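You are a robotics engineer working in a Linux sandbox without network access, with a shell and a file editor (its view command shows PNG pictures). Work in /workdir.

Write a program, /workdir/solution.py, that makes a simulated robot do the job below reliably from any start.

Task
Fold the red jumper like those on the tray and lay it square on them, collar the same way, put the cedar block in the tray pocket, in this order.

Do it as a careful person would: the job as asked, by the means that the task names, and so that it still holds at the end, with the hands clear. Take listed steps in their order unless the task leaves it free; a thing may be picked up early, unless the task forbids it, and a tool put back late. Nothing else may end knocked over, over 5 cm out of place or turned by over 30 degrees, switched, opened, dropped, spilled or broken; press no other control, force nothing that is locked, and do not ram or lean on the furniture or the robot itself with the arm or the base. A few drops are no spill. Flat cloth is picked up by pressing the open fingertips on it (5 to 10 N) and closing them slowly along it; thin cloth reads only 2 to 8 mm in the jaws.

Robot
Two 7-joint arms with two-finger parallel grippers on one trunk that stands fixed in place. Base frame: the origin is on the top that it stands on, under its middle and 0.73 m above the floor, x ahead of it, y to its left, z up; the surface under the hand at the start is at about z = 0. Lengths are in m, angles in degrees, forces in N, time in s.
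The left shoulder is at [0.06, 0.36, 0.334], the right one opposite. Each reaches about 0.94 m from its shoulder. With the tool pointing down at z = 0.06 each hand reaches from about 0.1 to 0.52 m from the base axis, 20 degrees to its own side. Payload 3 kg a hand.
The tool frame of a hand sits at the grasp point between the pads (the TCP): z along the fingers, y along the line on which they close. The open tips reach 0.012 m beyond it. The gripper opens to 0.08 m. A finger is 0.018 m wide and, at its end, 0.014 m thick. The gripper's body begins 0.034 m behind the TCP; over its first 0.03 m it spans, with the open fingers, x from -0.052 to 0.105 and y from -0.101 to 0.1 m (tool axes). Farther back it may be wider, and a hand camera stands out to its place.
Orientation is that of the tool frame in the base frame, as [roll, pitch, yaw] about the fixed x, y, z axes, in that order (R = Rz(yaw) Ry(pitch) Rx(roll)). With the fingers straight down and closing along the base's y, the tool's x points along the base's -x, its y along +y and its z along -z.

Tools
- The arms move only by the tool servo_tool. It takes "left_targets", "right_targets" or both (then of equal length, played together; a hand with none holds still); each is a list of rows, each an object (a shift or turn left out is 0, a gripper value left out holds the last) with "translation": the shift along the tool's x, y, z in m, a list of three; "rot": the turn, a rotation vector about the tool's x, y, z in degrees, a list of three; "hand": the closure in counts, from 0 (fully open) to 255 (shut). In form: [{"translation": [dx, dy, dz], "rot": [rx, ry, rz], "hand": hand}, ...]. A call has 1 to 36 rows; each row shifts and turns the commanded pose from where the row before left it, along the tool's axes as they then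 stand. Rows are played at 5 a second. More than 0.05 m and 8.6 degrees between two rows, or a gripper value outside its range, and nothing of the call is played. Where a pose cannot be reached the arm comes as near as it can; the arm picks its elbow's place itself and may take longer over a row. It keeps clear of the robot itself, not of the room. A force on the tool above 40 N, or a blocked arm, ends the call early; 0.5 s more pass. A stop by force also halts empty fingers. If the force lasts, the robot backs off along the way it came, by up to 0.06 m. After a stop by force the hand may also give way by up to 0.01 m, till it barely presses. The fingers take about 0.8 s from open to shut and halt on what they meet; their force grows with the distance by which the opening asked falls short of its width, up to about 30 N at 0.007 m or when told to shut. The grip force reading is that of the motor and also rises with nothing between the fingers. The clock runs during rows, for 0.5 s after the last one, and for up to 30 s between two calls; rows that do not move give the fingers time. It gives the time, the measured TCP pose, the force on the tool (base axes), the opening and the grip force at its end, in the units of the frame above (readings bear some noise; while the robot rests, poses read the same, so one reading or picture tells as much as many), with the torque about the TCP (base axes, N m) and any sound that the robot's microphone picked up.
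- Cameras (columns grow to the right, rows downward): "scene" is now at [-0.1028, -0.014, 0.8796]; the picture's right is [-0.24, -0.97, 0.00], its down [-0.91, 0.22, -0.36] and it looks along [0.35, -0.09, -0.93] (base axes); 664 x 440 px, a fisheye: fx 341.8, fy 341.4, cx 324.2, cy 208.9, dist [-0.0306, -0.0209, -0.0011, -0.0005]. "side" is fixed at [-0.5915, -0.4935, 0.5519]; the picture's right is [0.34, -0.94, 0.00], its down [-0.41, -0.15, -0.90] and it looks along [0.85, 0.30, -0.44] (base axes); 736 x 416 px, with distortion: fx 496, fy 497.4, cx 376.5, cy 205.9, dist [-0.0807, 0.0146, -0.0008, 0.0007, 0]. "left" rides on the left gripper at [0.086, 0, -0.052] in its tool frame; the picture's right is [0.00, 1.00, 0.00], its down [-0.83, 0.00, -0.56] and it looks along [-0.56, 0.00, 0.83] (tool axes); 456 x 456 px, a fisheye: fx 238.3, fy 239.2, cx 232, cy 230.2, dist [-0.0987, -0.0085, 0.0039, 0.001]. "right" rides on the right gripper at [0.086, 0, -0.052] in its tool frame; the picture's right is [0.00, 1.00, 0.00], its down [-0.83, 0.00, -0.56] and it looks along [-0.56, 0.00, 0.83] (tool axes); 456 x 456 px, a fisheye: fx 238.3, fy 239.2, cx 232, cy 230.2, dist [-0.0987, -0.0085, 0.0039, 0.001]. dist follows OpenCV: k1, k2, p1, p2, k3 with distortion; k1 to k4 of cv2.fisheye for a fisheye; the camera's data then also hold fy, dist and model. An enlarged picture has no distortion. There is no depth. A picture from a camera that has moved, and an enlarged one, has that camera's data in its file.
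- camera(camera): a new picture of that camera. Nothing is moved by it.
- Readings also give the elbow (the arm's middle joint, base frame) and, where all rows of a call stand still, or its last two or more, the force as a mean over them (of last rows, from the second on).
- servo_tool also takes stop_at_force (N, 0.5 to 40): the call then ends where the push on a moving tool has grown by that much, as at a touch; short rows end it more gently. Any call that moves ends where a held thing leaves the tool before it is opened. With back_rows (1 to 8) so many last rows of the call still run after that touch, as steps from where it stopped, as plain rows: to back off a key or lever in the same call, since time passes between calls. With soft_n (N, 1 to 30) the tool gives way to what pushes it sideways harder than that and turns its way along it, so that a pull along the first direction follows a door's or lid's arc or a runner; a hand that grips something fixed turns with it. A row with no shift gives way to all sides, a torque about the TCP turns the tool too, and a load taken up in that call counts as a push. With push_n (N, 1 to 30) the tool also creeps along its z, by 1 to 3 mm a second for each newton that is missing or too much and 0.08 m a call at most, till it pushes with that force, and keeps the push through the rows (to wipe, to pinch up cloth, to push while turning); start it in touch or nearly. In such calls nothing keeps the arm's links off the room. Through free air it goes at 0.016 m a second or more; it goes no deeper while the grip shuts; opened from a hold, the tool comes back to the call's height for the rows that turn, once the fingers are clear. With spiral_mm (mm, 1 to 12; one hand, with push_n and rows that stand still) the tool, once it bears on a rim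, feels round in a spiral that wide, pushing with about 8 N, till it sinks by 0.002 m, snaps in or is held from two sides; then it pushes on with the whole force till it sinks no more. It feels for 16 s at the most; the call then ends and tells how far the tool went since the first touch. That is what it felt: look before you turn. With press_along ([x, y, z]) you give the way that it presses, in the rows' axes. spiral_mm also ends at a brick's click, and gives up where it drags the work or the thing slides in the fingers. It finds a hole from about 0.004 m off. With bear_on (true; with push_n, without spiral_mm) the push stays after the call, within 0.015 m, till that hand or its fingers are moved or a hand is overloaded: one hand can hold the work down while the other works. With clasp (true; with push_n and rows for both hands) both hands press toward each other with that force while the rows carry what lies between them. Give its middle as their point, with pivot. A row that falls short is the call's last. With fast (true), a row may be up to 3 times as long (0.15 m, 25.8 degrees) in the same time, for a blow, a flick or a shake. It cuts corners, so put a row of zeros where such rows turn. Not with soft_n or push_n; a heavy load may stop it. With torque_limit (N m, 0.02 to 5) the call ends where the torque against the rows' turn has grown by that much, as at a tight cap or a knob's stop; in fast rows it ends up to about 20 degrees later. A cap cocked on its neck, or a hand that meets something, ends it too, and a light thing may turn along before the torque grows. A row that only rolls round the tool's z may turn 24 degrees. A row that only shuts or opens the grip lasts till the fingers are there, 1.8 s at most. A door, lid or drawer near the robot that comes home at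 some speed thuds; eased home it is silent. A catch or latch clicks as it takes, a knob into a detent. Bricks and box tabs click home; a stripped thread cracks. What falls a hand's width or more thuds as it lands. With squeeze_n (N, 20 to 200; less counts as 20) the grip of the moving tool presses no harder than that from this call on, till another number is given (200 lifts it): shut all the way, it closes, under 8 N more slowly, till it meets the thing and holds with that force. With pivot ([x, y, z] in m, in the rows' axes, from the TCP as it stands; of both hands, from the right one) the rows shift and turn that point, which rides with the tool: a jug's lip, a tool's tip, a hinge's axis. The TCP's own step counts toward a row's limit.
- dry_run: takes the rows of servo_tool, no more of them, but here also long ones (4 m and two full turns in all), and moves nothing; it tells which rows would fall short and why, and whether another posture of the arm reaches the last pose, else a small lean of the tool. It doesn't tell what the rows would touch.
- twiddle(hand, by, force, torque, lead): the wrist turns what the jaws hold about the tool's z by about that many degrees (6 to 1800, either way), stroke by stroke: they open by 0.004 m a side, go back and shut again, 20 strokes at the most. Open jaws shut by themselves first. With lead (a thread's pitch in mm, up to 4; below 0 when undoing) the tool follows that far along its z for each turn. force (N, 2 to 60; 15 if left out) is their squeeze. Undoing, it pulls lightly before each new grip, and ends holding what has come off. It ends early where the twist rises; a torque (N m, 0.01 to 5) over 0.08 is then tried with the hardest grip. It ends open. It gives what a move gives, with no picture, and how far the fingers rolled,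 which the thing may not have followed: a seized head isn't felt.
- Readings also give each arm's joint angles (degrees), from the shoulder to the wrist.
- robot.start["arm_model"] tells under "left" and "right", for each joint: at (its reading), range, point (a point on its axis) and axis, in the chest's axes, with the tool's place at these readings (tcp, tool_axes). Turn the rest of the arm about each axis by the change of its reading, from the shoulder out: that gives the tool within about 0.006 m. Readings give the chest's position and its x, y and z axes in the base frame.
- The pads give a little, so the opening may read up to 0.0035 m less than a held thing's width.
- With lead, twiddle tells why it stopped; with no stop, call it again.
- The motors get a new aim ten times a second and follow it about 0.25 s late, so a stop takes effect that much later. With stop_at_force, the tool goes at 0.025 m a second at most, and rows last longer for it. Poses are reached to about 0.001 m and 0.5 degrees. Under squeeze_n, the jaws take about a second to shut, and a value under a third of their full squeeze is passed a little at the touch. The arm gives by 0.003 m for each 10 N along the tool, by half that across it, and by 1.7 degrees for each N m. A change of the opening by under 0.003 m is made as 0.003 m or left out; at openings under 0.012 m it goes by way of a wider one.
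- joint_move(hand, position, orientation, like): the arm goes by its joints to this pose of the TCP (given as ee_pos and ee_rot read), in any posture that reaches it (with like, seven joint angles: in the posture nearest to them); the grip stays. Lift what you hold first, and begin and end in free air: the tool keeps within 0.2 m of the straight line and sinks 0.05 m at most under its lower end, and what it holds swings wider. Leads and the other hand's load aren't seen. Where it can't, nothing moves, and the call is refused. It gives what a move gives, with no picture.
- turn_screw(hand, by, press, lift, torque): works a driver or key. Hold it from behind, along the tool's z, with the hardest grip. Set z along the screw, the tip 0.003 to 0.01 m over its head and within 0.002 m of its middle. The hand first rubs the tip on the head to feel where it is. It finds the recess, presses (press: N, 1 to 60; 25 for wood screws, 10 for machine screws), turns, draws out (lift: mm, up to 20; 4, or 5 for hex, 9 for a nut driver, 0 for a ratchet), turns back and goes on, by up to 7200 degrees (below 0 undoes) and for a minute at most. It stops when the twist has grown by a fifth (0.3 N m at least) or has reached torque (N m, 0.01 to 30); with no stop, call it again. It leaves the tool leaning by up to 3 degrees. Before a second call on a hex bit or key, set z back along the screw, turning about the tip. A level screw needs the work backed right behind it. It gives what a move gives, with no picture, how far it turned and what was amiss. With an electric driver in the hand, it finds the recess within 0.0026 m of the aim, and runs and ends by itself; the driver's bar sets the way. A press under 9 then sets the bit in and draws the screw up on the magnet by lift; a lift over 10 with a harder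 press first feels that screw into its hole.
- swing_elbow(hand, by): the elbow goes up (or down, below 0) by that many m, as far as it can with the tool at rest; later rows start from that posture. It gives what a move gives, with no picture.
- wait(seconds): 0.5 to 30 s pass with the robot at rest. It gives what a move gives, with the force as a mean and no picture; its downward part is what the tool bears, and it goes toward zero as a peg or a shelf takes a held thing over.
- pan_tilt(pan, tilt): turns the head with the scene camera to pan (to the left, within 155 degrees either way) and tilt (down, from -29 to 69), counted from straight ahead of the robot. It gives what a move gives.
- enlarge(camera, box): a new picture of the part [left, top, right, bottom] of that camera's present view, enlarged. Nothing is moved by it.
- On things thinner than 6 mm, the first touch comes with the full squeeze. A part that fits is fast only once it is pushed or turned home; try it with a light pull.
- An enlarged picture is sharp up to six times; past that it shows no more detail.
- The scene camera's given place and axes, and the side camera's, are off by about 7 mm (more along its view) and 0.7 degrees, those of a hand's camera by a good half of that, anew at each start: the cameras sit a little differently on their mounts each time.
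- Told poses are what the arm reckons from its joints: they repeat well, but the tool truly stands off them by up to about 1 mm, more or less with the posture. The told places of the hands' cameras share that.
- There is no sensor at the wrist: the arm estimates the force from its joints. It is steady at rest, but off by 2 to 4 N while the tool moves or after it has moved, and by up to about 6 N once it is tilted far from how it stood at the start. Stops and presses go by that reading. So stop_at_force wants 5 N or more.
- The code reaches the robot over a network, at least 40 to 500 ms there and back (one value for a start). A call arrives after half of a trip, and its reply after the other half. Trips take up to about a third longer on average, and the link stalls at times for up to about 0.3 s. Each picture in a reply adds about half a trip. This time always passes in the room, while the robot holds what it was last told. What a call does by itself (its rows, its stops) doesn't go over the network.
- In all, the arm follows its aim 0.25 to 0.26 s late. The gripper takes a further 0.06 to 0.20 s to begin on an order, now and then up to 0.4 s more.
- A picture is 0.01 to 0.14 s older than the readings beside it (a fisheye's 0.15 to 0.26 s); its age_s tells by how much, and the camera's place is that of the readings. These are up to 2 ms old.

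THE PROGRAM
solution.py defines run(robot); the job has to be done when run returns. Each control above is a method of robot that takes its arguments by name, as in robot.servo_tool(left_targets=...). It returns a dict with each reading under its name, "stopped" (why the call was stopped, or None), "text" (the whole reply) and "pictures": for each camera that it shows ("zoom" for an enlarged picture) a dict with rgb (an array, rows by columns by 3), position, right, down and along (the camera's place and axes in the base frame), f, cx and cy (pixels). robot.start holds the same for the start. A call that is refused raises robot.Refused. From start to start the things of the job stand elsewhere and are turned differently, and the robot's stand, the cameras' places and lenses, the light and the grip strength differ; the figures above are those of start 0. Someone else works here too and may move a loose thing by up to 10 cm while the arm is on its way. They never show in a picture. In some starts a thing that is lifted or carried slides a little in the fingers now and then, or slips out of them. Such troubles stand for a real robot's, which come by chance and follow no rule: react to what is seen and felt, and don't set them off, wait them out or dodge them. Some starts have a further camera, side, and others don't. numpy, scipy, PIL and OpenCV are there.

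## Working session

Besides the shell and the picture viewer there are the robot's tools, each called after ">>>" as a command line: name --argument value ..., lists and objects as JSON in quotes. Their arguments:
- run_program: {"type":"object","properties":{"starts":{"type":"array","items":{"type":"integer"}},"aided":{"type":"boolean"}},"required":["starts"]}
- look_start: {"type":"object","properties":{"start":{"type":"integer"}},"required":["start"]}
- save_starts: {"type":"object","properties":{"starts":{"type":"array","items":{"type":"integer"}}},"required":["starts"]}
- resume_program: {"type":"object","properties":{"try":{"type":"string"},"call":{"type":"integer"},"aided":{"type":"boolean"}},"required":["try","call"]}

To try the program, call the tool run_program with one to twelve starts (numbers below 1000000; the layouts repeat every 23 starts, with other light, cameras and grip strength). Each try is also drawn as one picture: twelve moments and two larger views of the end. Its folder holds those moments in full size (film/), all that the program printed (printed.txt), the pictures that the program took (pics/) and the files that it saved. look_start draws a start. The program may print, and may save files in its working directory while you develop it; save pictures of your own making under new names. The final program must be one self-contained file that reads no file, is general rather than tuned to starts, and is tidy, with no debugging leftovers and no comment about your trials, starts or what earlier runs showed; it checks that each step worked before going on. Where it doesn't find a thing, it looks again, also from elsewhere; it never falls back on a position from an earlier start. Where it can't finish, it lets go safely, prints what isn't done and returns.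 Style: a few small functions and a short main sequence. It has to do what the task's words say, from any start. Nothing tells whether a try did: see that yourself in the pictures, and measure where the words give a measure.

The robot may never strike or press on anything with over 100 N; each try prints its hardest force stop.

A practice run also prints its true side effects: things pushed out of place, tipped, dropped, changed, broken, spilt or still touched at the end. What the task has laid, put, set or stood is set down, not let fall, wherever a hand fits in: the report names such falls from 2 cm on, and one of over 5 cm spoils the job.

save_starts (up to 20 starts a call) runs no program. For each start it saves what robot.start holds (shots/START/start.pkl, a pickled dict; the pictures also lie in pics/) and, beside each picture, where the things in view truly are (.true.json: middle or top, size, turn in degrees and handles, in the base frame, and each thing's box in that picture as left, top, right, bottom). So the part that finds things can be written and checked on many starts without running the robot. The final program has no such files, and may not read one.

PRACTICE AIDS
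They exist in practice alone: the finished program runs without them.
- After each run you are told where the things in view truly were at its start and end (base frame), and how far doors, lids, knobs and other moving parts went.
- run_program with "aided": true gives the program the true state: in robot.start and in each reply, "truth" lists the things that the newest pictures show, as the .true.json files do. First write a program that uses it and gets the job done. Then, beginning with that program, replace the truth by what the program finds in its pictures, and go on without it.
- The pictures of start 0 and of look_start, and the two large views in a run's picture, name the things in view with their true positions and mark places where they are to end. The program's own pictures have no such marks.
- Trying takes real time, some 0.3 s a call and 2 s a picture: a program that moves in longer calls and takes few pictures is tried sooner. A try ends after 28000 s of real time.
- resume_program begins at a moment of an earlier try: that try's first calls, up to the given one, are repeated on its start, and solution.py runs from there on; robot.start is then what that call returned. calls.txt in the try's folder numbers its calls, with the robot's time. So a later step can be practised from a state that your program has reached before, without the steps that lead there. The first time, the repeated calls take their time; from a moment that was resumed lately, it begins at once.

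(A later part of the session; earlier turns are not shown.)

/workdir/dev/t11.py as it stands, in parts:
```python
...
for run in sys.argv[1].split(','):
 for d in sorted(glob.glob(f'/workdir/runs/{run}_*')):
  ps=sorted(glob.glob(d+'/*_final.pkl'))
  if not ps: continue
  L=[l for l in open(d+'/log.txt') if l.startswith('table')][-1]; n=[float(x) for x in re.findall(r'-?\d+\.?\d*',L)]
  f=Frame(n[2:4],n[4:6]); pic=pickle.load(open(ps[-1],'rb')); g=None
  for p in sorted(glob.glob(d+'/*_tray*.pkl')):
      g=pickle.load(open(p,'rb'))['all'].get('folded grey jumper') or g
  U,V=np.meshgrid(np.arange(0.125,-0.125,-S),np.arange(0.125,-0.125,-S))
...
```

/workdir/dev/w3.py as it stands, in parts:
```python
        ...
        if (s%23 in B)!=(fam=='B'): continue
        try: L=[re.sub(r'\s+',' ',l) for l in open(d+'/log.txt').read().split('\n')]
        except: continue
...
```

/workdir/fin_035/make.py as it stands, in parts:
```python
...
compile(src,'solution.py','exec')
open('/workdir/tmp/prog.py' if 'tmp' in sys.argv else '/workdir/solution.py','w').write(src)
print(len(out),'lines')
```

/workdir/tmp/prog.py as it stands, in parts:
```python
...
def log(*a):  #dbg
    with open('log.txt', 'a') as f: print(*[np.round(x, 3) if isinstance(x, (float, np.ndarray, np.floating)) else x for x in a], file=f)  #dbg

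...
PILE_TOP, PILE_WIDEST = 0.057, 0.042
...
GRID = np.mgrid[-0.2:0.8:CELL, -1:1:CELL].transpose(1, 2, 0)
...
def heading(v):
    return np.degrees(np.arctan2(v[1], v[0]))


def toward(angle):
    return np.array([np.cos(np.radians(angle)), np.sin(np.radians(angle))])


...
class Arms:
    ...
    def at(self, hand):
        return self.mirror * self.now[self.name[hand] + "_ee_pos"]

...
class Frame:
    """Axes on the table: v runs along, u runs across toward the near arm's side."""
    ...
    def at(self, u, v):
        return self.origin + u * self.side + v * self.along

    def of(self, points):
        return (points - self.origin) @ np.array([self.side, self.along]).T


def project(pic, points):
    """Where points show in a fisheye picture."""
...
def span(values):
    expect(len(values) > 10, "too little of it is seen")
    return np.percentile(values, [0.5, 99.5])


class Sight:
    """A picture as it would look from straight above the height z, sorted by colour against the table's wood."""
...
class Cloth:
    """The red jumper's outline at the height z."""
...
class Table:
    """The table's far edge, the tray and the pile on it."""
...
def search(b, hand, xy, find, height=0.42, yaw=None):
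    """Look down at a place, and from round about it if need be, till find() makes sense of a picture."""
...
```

View /workdir/tmp/m.png

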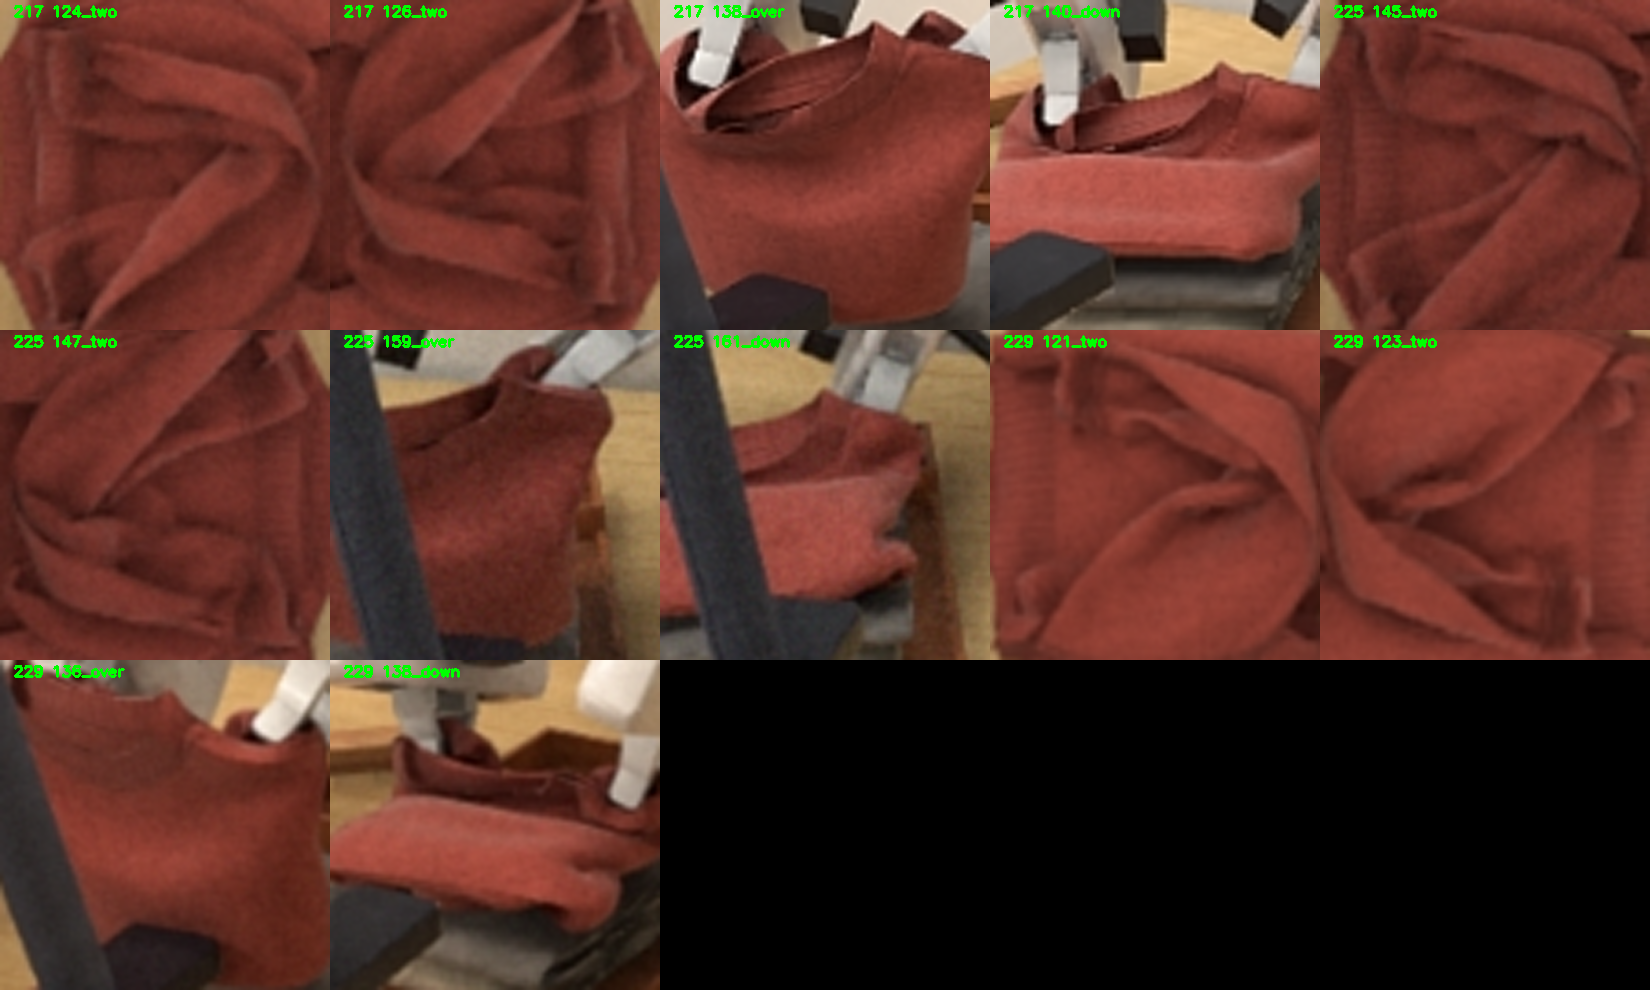

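```bash
cd /workdir; cat > dev/w4.py <<'EOF'
import os,glob,re,pickle,sys
os.chdir('/workdir/tmp'); exec(open('/workdir/tmp/prog.py').read())
B=(2,3,6,8,12,15,17,19)
nums=lambda l:[float(x) for x in re.findall(r'-?\d+\.?\d*',l)]
R=[]
for run in sys.argv[1].split(','):
 for d in sorted(glob.glob(f'/workdir/runs/{run}_*')):
  ps=sorted(glob.glob(d+'/*_final.pkl'))
  if not ps: continue
  s=int(d.split('start')[1]); L=open(d+'/log.txt').read().split('\n')
  n=nums([l for l in L if l.startswith('table')][-1]); f=Frame(n[2:4],n[4:6]); g=None
  for p in sorted(glob.glob(d+'/*_tray*.pkl')): g=pickle.load(open(p,'rb'))['all'].get('folded grey jumper') or g
  a=toward(g['yaw']+90); G=Frame(g['centre'][:2],a*np.sign(a@f.along))
  i=[k for k,l in enumerate(L) if l.startswith('tips')][-1]
  T=[k for k in range(i,len(L)) if L[k].startswith('    T')][:3]
  def hands(k):
      o={}
      for l in L[i:k]:
          if l.startswith('    near') or l.startswith('    far'): o[l.split()[0]]=np.array(nums(l)[:6])
      m=(o['near']+o['far'])/2; dv=G.of(o['near'][:2])-G.of(o['far'][:2])
      return G.of(m[:2]), m[4:]@G.side, m[4:]@G.along, np.degrees(np.arctan2(-dv[1],dv[0]))
  ho,hd=hands(T[1]),hands(T[2])
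  pic=pickle.load(open(ps[-1],'rb')); c=Cloth(pic,PILE_TOP+0.016); t=pic['truth']
  u,v=G.of(c.points).T
  lo,hi=span(u[np.abs(v+0.045)<0.012]),span(u[np.abs(v-0.045)<0.012])
  fo=[span(v[np.abs(u-lo.mean()-k)<0.012])[0] for k in (-0.055,0.055)]
  C=G.of(t['corners'][:,:2]); Cl,Ch=C[C[:,1]<0],C[C[:,1]>0]
  sl=np.degrees((hi.mean()-lo.mean())/0.09); fr=np.degrees(-(fo[1]-fo[0])/0.11)
  print('B' if s%23 in B else 'A',d[14:].replace('start',''),f'pile {heading(G.along*np.sign(G.along[0])):4.0f} | over u {ho[0][0]:.3f} lat {ho[1]:4.0f} lon {ho[2]:4.0f} rot {ho[3]:4.1f} | down u {hd[0][0]:.3f} v {hd[0][1]:.3f} lat {hd[1]:4.0f} lon {hd[2]:4.0f} | slant {sl:5.1f} fold {fr:5.1f} -> rel {sl-ho[3]:5.1f} {fr-ho[3]:5.1f} | foldu-over {Cl[:,0].mean()-ho[0][0]:.3f} colu-down {Ch[:,0].mean()-hd[0][0]:.3f} | fold u {Cl[:,0].mean():.3f} v {Cl[:,1].mean():.3f} col u {Ch[:,0].mean():.3f} v {Ch[:,1].mean():.3f}')
EOF
python3 dev/w4.py 033,034,035 | sort -k1,1 -k4,4n
```

```text
A 035_217 pile  -27 | over u 0.015 lat  -32 lon  -46 rot -5.2 | down u 0.005 v 0.035 lat  -12 lon  -50 | slant   8.4 fold   2.7 -> rel  13.6   7.9 | foldu-over -0.029 colu-down 0.004 | fold u -0.014 v -0.077 col u 0.009 v 0.067
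A 035_225 pile  -22 | over u 0.018 lat  -36 lon  -42 rot -4.6 | down u 0.005 v 0.042 lat   -7 lon  -51 | slant   9.7 fold   7.1 -> rel  14.2  11.6 | foldu-over -0.024 colu-down 0.008 | fold u -0.006 v -0.068 col u 0.013 v 0.073
A 034_200 pile  -13 | over u -0.006 lat    2 lon  -57 rot  0.6 | down u -0.005 v 0.029 lat   -1 lon  -25 | slant   9.3 fold   3.6 -> rel   8.7   2.9 | foldu-over -0.022 colu-down 0.003 | fold u -0.028 v -0.075 col u -0.002 v 0.084
A 034_197 pile   -8 | over u -0.004 lat    2 lon  -56 rot  1.4 | down u -0.001 v 0.033 lat   -1 lon  -25 | slant   6.2 fold   3.1 -> rel   4.8   1.7 | foldu-over -0.014 colu-down 0.001 | fold u -0.017 v -0.073 col u 0.001 v 0.086
A 034_188 pile   -3 | over u -0.003 lat  -15 lon  -54 rot  3.0 | down u 0.001 v 0.027 lat   -2 lon  -30 | slant   5.0 fold   0.9 -> rel   2.0  -2.1 | foldu-over -0.012 colu-down 0.003 | fold u -0.015 v -0.085 col u 0.004 v 0.083
A 034_185 pile   -1 | over u -0.006 lat  -27 lon  -55 rot  1.0 | down u -0.003 v 0.031 lat   -1 lon  -38 | slant   6.7 fold   3.1 -> rel   5.7   2.1 | foldu-over -0.013 colu-down 0.007 | fold u -0.019 v -0.086 col u 0.004 v 0.072
A 034_193 pile   -1 | over u -0.013 lat   -5 lon  -55 rot  1.9 | down u -0.010 v 0.033 lat   -1 lon  -30 | slant   6.1 fold   0.5 -> rel   4.2  -1.4 | foldu-over -0.011 colu-down 0.008 | fold u -0.023 v -0.086 col u -0.003 v 0.078
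A 034_191 pile    1 | over u -0.001 lat    4 lon  -55 rot  1.2 | down u 0.003 v 0.031 lat    0 lon  -27 | slant  -0.9 fold  -2.9 -> rel  -2.1  -4.2 | foldu-over -0.004 colu-down -0.007 | fold u -0.006 v -0.081 col u -0.004 v 0.086
A 035_229 pile    1 | over u 0.013 lat   -5 lon  -55 rot -2.7 | down u 0.005 v 0.036 lat    0 lon  -25 | slant  -5.5 fold  -5.1 -> rel  -2.7  -2.4 | foldu-over 0.002 colu-down -0.005 | fold u 0.015 v -0.074 col u 0.001 v 0.082
A 034_189 pile    2 | over u -0.008 lat    7 lon  -55 rot  0.2 | down u -0.004 v 0.023 lat    1 lon  -27 | slant   5.9 fold   2.8 -> rel   5.6   2.6 | foldu-over -0.008 colu-down 0.010 | fold u -0.016 v -0.081 col u 0.005 v 0.081
A 033_158 pile   14 | over u 0.011 lat   -9 lon  -56 rot  0.9 | down u 0.000 v 0.022 lat   -1 lon  -28 | slant   3.1 fold   1.6 -> rel   2.2   0.7 | foldu-over -0.020 colu-down -0.003 | fold u -0.009 v -0.099 col u -0.002 v 0.061
A 034_184 pile   20 | over u -0.009 lat    6 lon  -54 rot  1.2 | down u -0.005 v 0.028 lat    2 lon  -26 | slant   5.2 fold   2.5 -> rel   4.0   1.3 | foldu-over -0.008 colu-down 0.007 | fold u -0.016 v -0.072 col u 0.001 v 0.091
B 034_187 pile   -6 | over u 0.001 lat    0 lon    0 rot  1.6 | down u 0.006 v 0.019 lat   -5 lon   20 | slant  -3.8 fold  -3.8 -> rel  -5.5  -5.4 | foldu-over 0.003 colu-down 0.002 | fold u 0.004 v -0.071 col u 0.008 v 0.094
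B 033_150 pile   -4 | over u 0.001 lat    0 lon    0 rot  2.7 | down u 0.003 v 0.033 lat  -13 lon   12 | slant   0.1 fold   0.9 -> rel  -2.6  -1.8 | foldu-over -0.015 colu-down -0.010 | fold u -0.014 v -0.055 col u -0.007 v 0.087
B 035_219 pile   -4 | over u 0.009 lat    0 lon    0 rot -1.8 | down u 0.006 v 0.024 lat   -1 lon   20 | slant  -2.8 fold  -6.9 -> rel  -1.0  -5.1 | foldu-over 0.001 colu-down 0.007 | fold u 0.009 v -0.075 col u 0.012 v 0.088
B 033_157 pile   -2 | over u 0.009 lat    0 lon    0 rot  1.5 | down u 0.009 v 0.031 lat  -13 lon    5 | slant  11.4 fold   6.3 -> rel   9.9   4.8 | foldu-over -0.037 colu-down -0.001 | fold u -0.028 v -0.077 col u 0.008 v 0.086
B 033_167 pile   -2 | over u 0.006 lat    0 lon    0 rot  2.4 | down u 0.006 v 0.032 lat   -3 lon    5 | slant   2.7 fold  -0.2 -> rel   0.2  -2.7 | foldu-over -0.018 colu-down -0.007 | fold u -0.012 v -0.059 col u -0.001 v 0.097
B 035_226 pile   -2 | over u 0.010 lat    0 lon    0 rot -2.0 | down u 0.006 v 0.021 lat   -3 lon   17 | slant   5.7 fold   2.1 -> rel   7.7   4.1 | foldu-over -0.012 colu-down 0.001 | fold u -0.002 v -0.076 col u 0.007 v 0.078
B 033_146 pile   -1 | over u 0.004 lat    0 lon    0 rot  2.0 | down u 0.001 v 0.029 lat  -13 lon   25 | slant  10.1 fold   5.1 -> rel   8.1   3.1 | foldu-over -0.031 colu-down 0.004 | fold u -0.027 v -0.064 col u 0.005 v 0.091
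B 034_201 pile   -1 | over u -0.007 lat    0 lon    0 rot  2.1 | down u -0.004 v 0.018 lat   -0 lon    7 | slant   1.0 fold  -2.8 -> rel  -1.0  -4.9 | foldu-over -0.008 colu-down -0.007 | fold u -0.016 v -0.055 col u -0.010 v 0.081
B 035_215 pile   -1 | over u 0.012 lat    0 lon    0 rot -2.3 | down u 0.006 v 0.022 lat   -1 lon   30 | slant   2.7 fold -16.6 -> rel   5.0 -14.3 | foldu-over 0.009 colu-down 0.007 | fold u 0.021 v -0.089 col u 0.014 v 0.085
B 033_140 pile    8 | over u 0.002 lat    0 lon    0 rot  2.1 | down u 0.002 v 0.028 lat   -2 lon    3 | slant   6.8 fold   4.2 -> rel   4.7   2.1 | foldu-over -0.020 colu-down 0.006 | fold u -0.018 v -0.070 col u 0.008 v 0.088
B 034_186 pile    8 | over u -0.004 lat    0 lon    0 rot  2.2 | down u 0.002 v 0.021 lat    1 lon    7 | slant   4.3 fold   0.6 -> rel   2.1  -1.6 | foldu-over -0.007 colu-down -0.004 | fold u -0.011 v -0.083 col u -0.002 v 0.072
B 035_209 pile    8 | over u 0.007 lat    0 lon    0 rot -0.5 | down u 0.006 v 0.019 lat    1 lon    5 | slant   5.9 fold  -1.6 -> rel   6.4  -1.1 | foldu-over -0.010 colu-down 0.005 | fold u -0.003 v -0.077 col u 0.011 v 0.088
B 033_153 pile   11 | over u 0.007 lat    0 lon    0 rot  2.9 | down u 0.006 v 0.031 lat   -1 lon    8 | slant   0.7 fold  -0.5 -> rel  -2.2  -3.4 | foldu-over -0.006 colu-down -0.010 | fold u 0.001 v -0.055 col u -0.004 v 0.111
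B 035_222 pile   11 | over u 0.009 lat    0 lon    0 rot -1.6 | down u 0.007 v 0.021 lat    1 lon    7 | slant   1.4 fold  -3.3 -> rel   2.9  -1.7 | foldu-over -0.007 colu-down 0.001 | fold u 0.002 v -0.073 col u 0.008 v 0.083
```

```bash
cd /workdir; grep -hE "^    (near|far) " runs/03[345]_*/log.txt | python3 -c "
import sys,re
n=0
for l in sys.stdin:
    q=eval(re.search(r'q (\[.*?\])',l).group(1))
    if q[3]>=167:
        n+=1
        if n%4==0: print(re.sub(r' F \[.*?\]','',l.strip())[:130])
print(n)
" | tail -40; echo; for d in runs/03[45]_*; do grep -A22 "^Tlay" $d/log.txt | grep "^    near" | sed -n 4p | cut -c1-60; done | sort | uniq | head -30; cat dev/fs.py
```

```text
near [0.012 0.112 0.042] [-90.  11.   6.] w 0.0801 q [4, -17, 120, 172, 42, 13, -8] elb [-0.08  0.3   0.62] ELBOWBACK
near [0.002 0.112 0.022] [-90.  11.   5.] w 0.0798 q [-13, -22, 144, 168, 66, 7, -24] elb [-0.1   0.27  0.6 ] ELBOWBACK
near [0.008 0.113 0.043] [-94.  11.   6.] w 0.0801 q [6, -18, 120, 172, 42, 14, -12] elb [-0.08  0.3   0.62] ELBOWBACK
near [0.013 0.112 0.022] [-94.  11.   6.] w 0.0798 q [-16, -21, 145, 169, 65, 6, -30] elb [-0.1   0.26  0.6 ] ELBOWBACK
near [0.003 0.114 0.037] [-94.  11.   4.] w 0.0801 q [2, -19, 127, 171, 52, 12, -17] elb [-0.09  0.3   0.62] ELBOWBACK
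near [0.22  0.386 0.142] [-92. -40. -27.] w 0.002 q [-31, -12, 12, 167, 13, 73, -122] elb [0.08 0.35 0.66]
near [0.266 0.331 0.018] [-55. -20.  28.] w 0.0085 q [37, 14, -18, 167, -30, 31, -7] elb [0.2  0.29 0.62]
near [0.01  0.118 0.043] [-53.  -5.  11.] w 0.08 q [1, -17, 114, 169, 66, 27, -2] elb [-0.06  0.29  0.63]
near [0.012 0.152 0.077] [ -9. -27.  18.] w 0.08 q [18, -20, 80, 171, 63, 55, 29] elb [-0.05  0.31  0.64]
near [0.27  0.155 0.2  ] [-31.  -2.   2.] w 0.0313 q [8, -41, 44, 170, 36, 51, -12] elb [-0.11  0.33  0.61] ELBOWBACK
far [ 0.381 -0.33   0.1  ] [4. 0. 0.] w 0.0 q [55, -8, -56, 169, -23, 17, 70] elb [ 0.12 -0.4   0.65]
near [0.    0.119 0.043] [-85.  -1.  10.] w 0.08 q [-3, -12, 121, 171, 53, 20, -20] elb [-0.04  0.28  0.63]
near [0.27  0.176 0.2  ] [-29.  -6.   5.] w 0.0799 q [0, -43, 48, 168, 36, 59, -14] elb [-0.12  0.3   0.6 ] ELBOWBACK
near [0.005 0.177 0.018] [-83.  -3.  25.] w 0.0314 q [-3, -24, 124, 168, 64, 40, -28] elb [-0.11  0.28  0.6 ] ELBOWBACK
near [-0.004  0.141  0.078] [-87.  11.  15.] w 0.0799 q [40, -30, 89, 171, 48, 42, -8] elb [-0.11  0.4   0.61] ELBOWBACK
near [0.27  0.141 0.2  ] [-33.   0.   0.] w 0.0318 q [8, -42, 47, 169, 40, 49, -15] elb [-0.12  0.32  0.61] ELBOWBACK
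near [0.034 0.149 0.042] [-90.   1.  20.] w 0.08 q [2, -16, 110, 171, 45, 31, -25] elb [-0.06  0.29  0.63]
near [0.27 0.14 0.2 ] [-33.   0.   0.] w 0.07 q [7, -42, 48, 169, 40, 50, -15] elb [-0.12  0.32  0.61] ELBOWBACK
near [0.002 0.101 0.022] [-96.  10.   1.] w 0.08 q [-35, -17, 157, 172, 34, -4, -7] elb [-0.06  0.24  0.61]
near [-0.003  0.182  0.043] [-127.   16.   21.] w 0.0799 q [23, -20, 108, 172, 35, 34, -35] elb [-0.09  0.34  0.62] ELBOWBACK
near [0.27  0.182 0.2  ] [-28.  -7.   6.] w 0.0316 q [0, -43, 47, 168, 34, 60, -13] elb [-0.11  0.3   0.6 ] ELBOWBACK
near [0.036 0.136 0.043] [-133.   11.   15.] w 0.0799 q [2, -14, 112, 174, 25, 21, -45] elb [-0.05  0.29  0.63]
near [0.27  0.133 0.2  ] [-34.   0.   0.] w 0.0316 q [7, -41, 48, 168, 40, 50, -15] elb [-0.11  0.32  0.61] ELBOWBACK
near [0.017 0.138 0.078] [-90.   1.  18.] w 0.0799 q [34, -22, 81, 171, 44, 41, -21] elb [-0.08  0.35  0.63] ELBOWBACK
near [0.27  0.139 0.2  ] [-33.   0.   0.] w 0.0314 q [9, -41, 46, 169, 39, 49, -14] elb [-0.11  0.33  0.61] ELBOWBACK
near [0.27  0.168 0.2  ] [-29.  -5.   4.] w 0.0801 q [1, -43, 48, 168, 37, 58, -15] elb [-0.12  0.3   0.6 ] ELBOWBACK
near [0.03  0.175 0.018] [-124.   14.   21.] w 0.0315 q [-6, -21, 130, 172, 40, 25, -42] elb [-0.1   0.28  0.61] ELBOWBACK
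near [0.018 0.185 0.079] [-117.   12.   28.] w 0.08 q [40, -24, 82, 173, 33, 49, -32] elb [-0.09  0.38  0.63] ELBOWBACK
near [0.016 0.186 0.043] [-117.   12.   26.] w 0.08 q [14, -17, 108, 173, 32, 36, -30] elb [-0.07  0.31  0.63] ELBOWBACK
near [0.007 0.192 0.036] [-117.   12.   26.] w 0.08 q [10, -17, 115, 173, 34, 34, -28] elb [-0.08  0.31  0.63] ELBOWBACK
near [0.27  0.198 0.2  ] [-26. -10.   8.] w 0.08 q [-2, -42, 46, 167, 31, 63, -12] elb [-0.11  0.29  0.61] ELBOWBACK
near [0.068 0.203 0.018] [-117.   13.   28.] w 0.0316 q [-6, -27, 127, 173, 46, 33, -46] elb [-0.12  0.28  0.59] ELBOWBACK
far [ 0.384 -0.355  0.078] [-56.   0.   0.] w 0.08 q [41, 1, -39, 169, 4, 10, 54] elb [ 0.15 -0.35  0.65]
near [0.013 0.16  0.043] [-138.   16.   17.] w 0.08 q [16, -18, 109, 173, 28, 28, -44] elb [-0.08  0.32  0.63] ELBOWBACK
near [0.27  0.162 0.2  ] [-30.  -4.   3.] w 0.0316 q [4, -42, 47, 168, 36, 55, -14] elb [-0.11  0.31  0.61] ELBOWBACK
far [ 0.372 -0.294  0.2  ] [11.  0.  0.] w 0.0695 q [-26, -36, 44, 167, 35, 46, -24] elb [-0.04 -0.25  0.62]
near [-0.003  0.181  0.018] [-135.   18.   19.] w 0.0801 q [6, -23, 129, 172, 42, 26, -44] elb [-0.12  0.32  0.61] ELBOWBACK
far [ 0.376 -0.272  0.078] [62.  0.  0.] w 0.0798 q [-29, 2, 43, 168, -7, 11, -42] elb [ 0.15 -0.34  0.65]
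near [0.033 0.135 0.018] [-61. -10.  18.] w 0.0801 q [-26, -19, 133, 167, 64, 31, -18] elb [-0.06  0.24  0.61]
283

    near [0.246 0.657 0.024] [-80.   0.   0.] F [-1.5, 0.0, 
    near [0.253 0.611 0.115] [-80.  -5.  -6.] F [-1.9, 1.0, 
    near [0.266 0.656 0.115] [-80.   0.   0.] F [-0.3, 1.2, 
    near [0.268 0.478 0.109] [ 93.  -5. -35.] F [1.1, 0.4, 0
    near [0.273 0.48  0.109] [ 94.  -5. -34.] F [1.4, -0.2, 
    near [0.275 0.495 0.108] [ 94.  -4. -31.] F [-0.2, 0.1, 
    near [0.277 0.492 0.109] [ 93.  -5. -30.] F [1.0, 2.4, 1
    near [0.285 0.487 0.108] [ 93.  -5. -30.] F [0.7, 0.3, -
    near [0.286 0.476 0.109] [ 94.  -5. -32.] F [1.1, -0.3, 
    near [0.286 0.485 0.109] [ 93.  -5. -30.] F [-1.5, -0.5,
    near [0.287 0.487 0.109] [ 94.  -4. -29.] F [-1.8, -1.6,
    near [0.289 0.496 0.109] [ 93.  -5. -27.] F [-1.6, 0.6, 
    near [0.291 0.497 0.109] [ 91.  -6. -26.] F [1.5, -0.9, 
    near [0.292 0.496 0.109] [ 92.  -5. -26.] F [-0.2, 0.0, 
    near [0.295 0.496 0.11 ] [ 90.  -6. -24.] F [0.0, 0.3, 2
    near [0.3   0.495 0.108] [ 89.  -6. -23.] F [0.9, -0.6, 
    near [0.304 0.491 0.109] [ 93.  -4. -24.] F [1.6, -1.7, 
    near [0.308 0.495 0.109] [ 89.  -6. -21.] F [3.0, -1.1, 
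    near [0.404 0.303 0.019] [-91.   0.  -0.] F [-0.1, 1.5, 
    near [0.418 0.299 0.019] [-91.   0.  -0.] F [0.9, -0.4, 
    near [0.425 0.371 0.02 ] [-92.   0.   0.] F [1.1, -1.1, 
    near [0.441 0.374 0.019] [-91.   0.   0.] F [1.2, 0.5, -
    near [0.452 0.394 0.019] [-93.   0.   0.] F [0.3, 0.0, -
    near [0.461 0.373 0.019] [-91.   0.   0.] F [-1.1, 0.3, 
import re,collections
D=collections.OrderedDict(); n=None
for l in open('/workdir/tmp/f.txt'):
    if l.startswith('=='): n=l.split()[1]+l.split()[2]; continue
    m=re.match(r'  (\S+) (.*?) (-?\d\.\d+) (.*)',l)
    if not m: D.setdefault((l.strip()[:80],''),[]).append((0,n,'')); continue
    D.setdefault((m[1],m[2]),[]).append((float(m[3]),n,m[4]))
for k,v in sorted(D.items(),key=lambda kv:[int(x) for x in re.findall(r':(\d+)',kv[0][0])]): v.sort(); print(*k,v[0][0],v[0][2],'|',' '.join(x[1] for x in v))
```

```bash
cd /workdir; cat > dev/w5.py <<'EOF'
import os,glob,re,pickle,sys
os.chdir('/workdir/tmp'); exec(open('/workdir/tmp/prog.py').read())
ims=[];R=[]
for run in sys.argv[1].split(','):
 for d in sorted(glob.glob(f'/workdir/runs/{run}_*')):
  for k,p in enumerate(sorted(glob.glob(d+'/*_tray*.pkl'))):
    pic=pickle.load(open(p,'rb'))
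    try: t=Table(pic)
    except Trouble as e: print(p,e); continue
    s=Sight(pic,PILE_TOP); uv=t.tray.of(GRID)-t.spot
    dark=cv2.GaussianBlur(s.light,(0,0),3)-cv2.GaussianBlur(s.light,(0,0),0.7)
    s0=Sight(pic,PILE_WIDEST)
    m=lambda e,a=0.045,w=(0.03,0.03): (np.abs(uv-(0,a*e))<w).all(-1)
    old=s0.light[m(1)].mean()-s0.light[m(-1)].mean()
    new=[dark[m(e,0.04,(0.04,0.025))].std() for e in (-1,1)]
    R.append((k,old,new[0]/new[1],p[14:]))
    U,V=np.meshgrid(np.arange(0.11,-0.11,-0.0015),np.arange(-0.11,0.11,0.0015))
    P=np.dstack([t.tray.at(*t.spot)+U[...,None]*t.tray.side+V[...,None]*t.tray.along,np.full(U.shape,PILE_TOP)])
    px=project(pic,P).astype(np.float32); im=cv2.remap(pic['rgb'],px[...,0],px[...,1],cv2.INTER_CUBIC)[...,::-1].copy()
    cv2.putText(im,f'{k} {old:.2f} {new[0]/new[1]:.1f}',(3,12),0,0.4,(0,255,0),1); ims.append((min(old*20,np.log(new[0]/new[1])*2),im))
for k in range(3):
    r=np.array([x[1:3] for x in R if x[0]==k]); print(k,len(r),np.percentile(r,[0,5,25,50,100],axis=0).T.round(3))
ims=[i for _,i in sorted(ims,key=lambda x:x[0])][:40]
cv2.imwrite('m.png',np.vstack([np.hstack(ims[i:i+10]) for i in range(0,40,10)]))
EOF
python3 dev/w5.py 028,029,032,033,034,035
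```

```text
0 72 [[0.135 0.161 0.185 0.205 0.273]
 [2.197 2.374 2.547 2.65  2.936]]
1 42 [[-0.114  0.036  0.147  0.169  0.232]
 [ 2.401  2.443  2.518  2.623  2.83 ]]
2 10 [[0.071 0.081 0.098 0.152 0.216]
 [2.474 2.496 2.564 2.654 2.83 ]]
```

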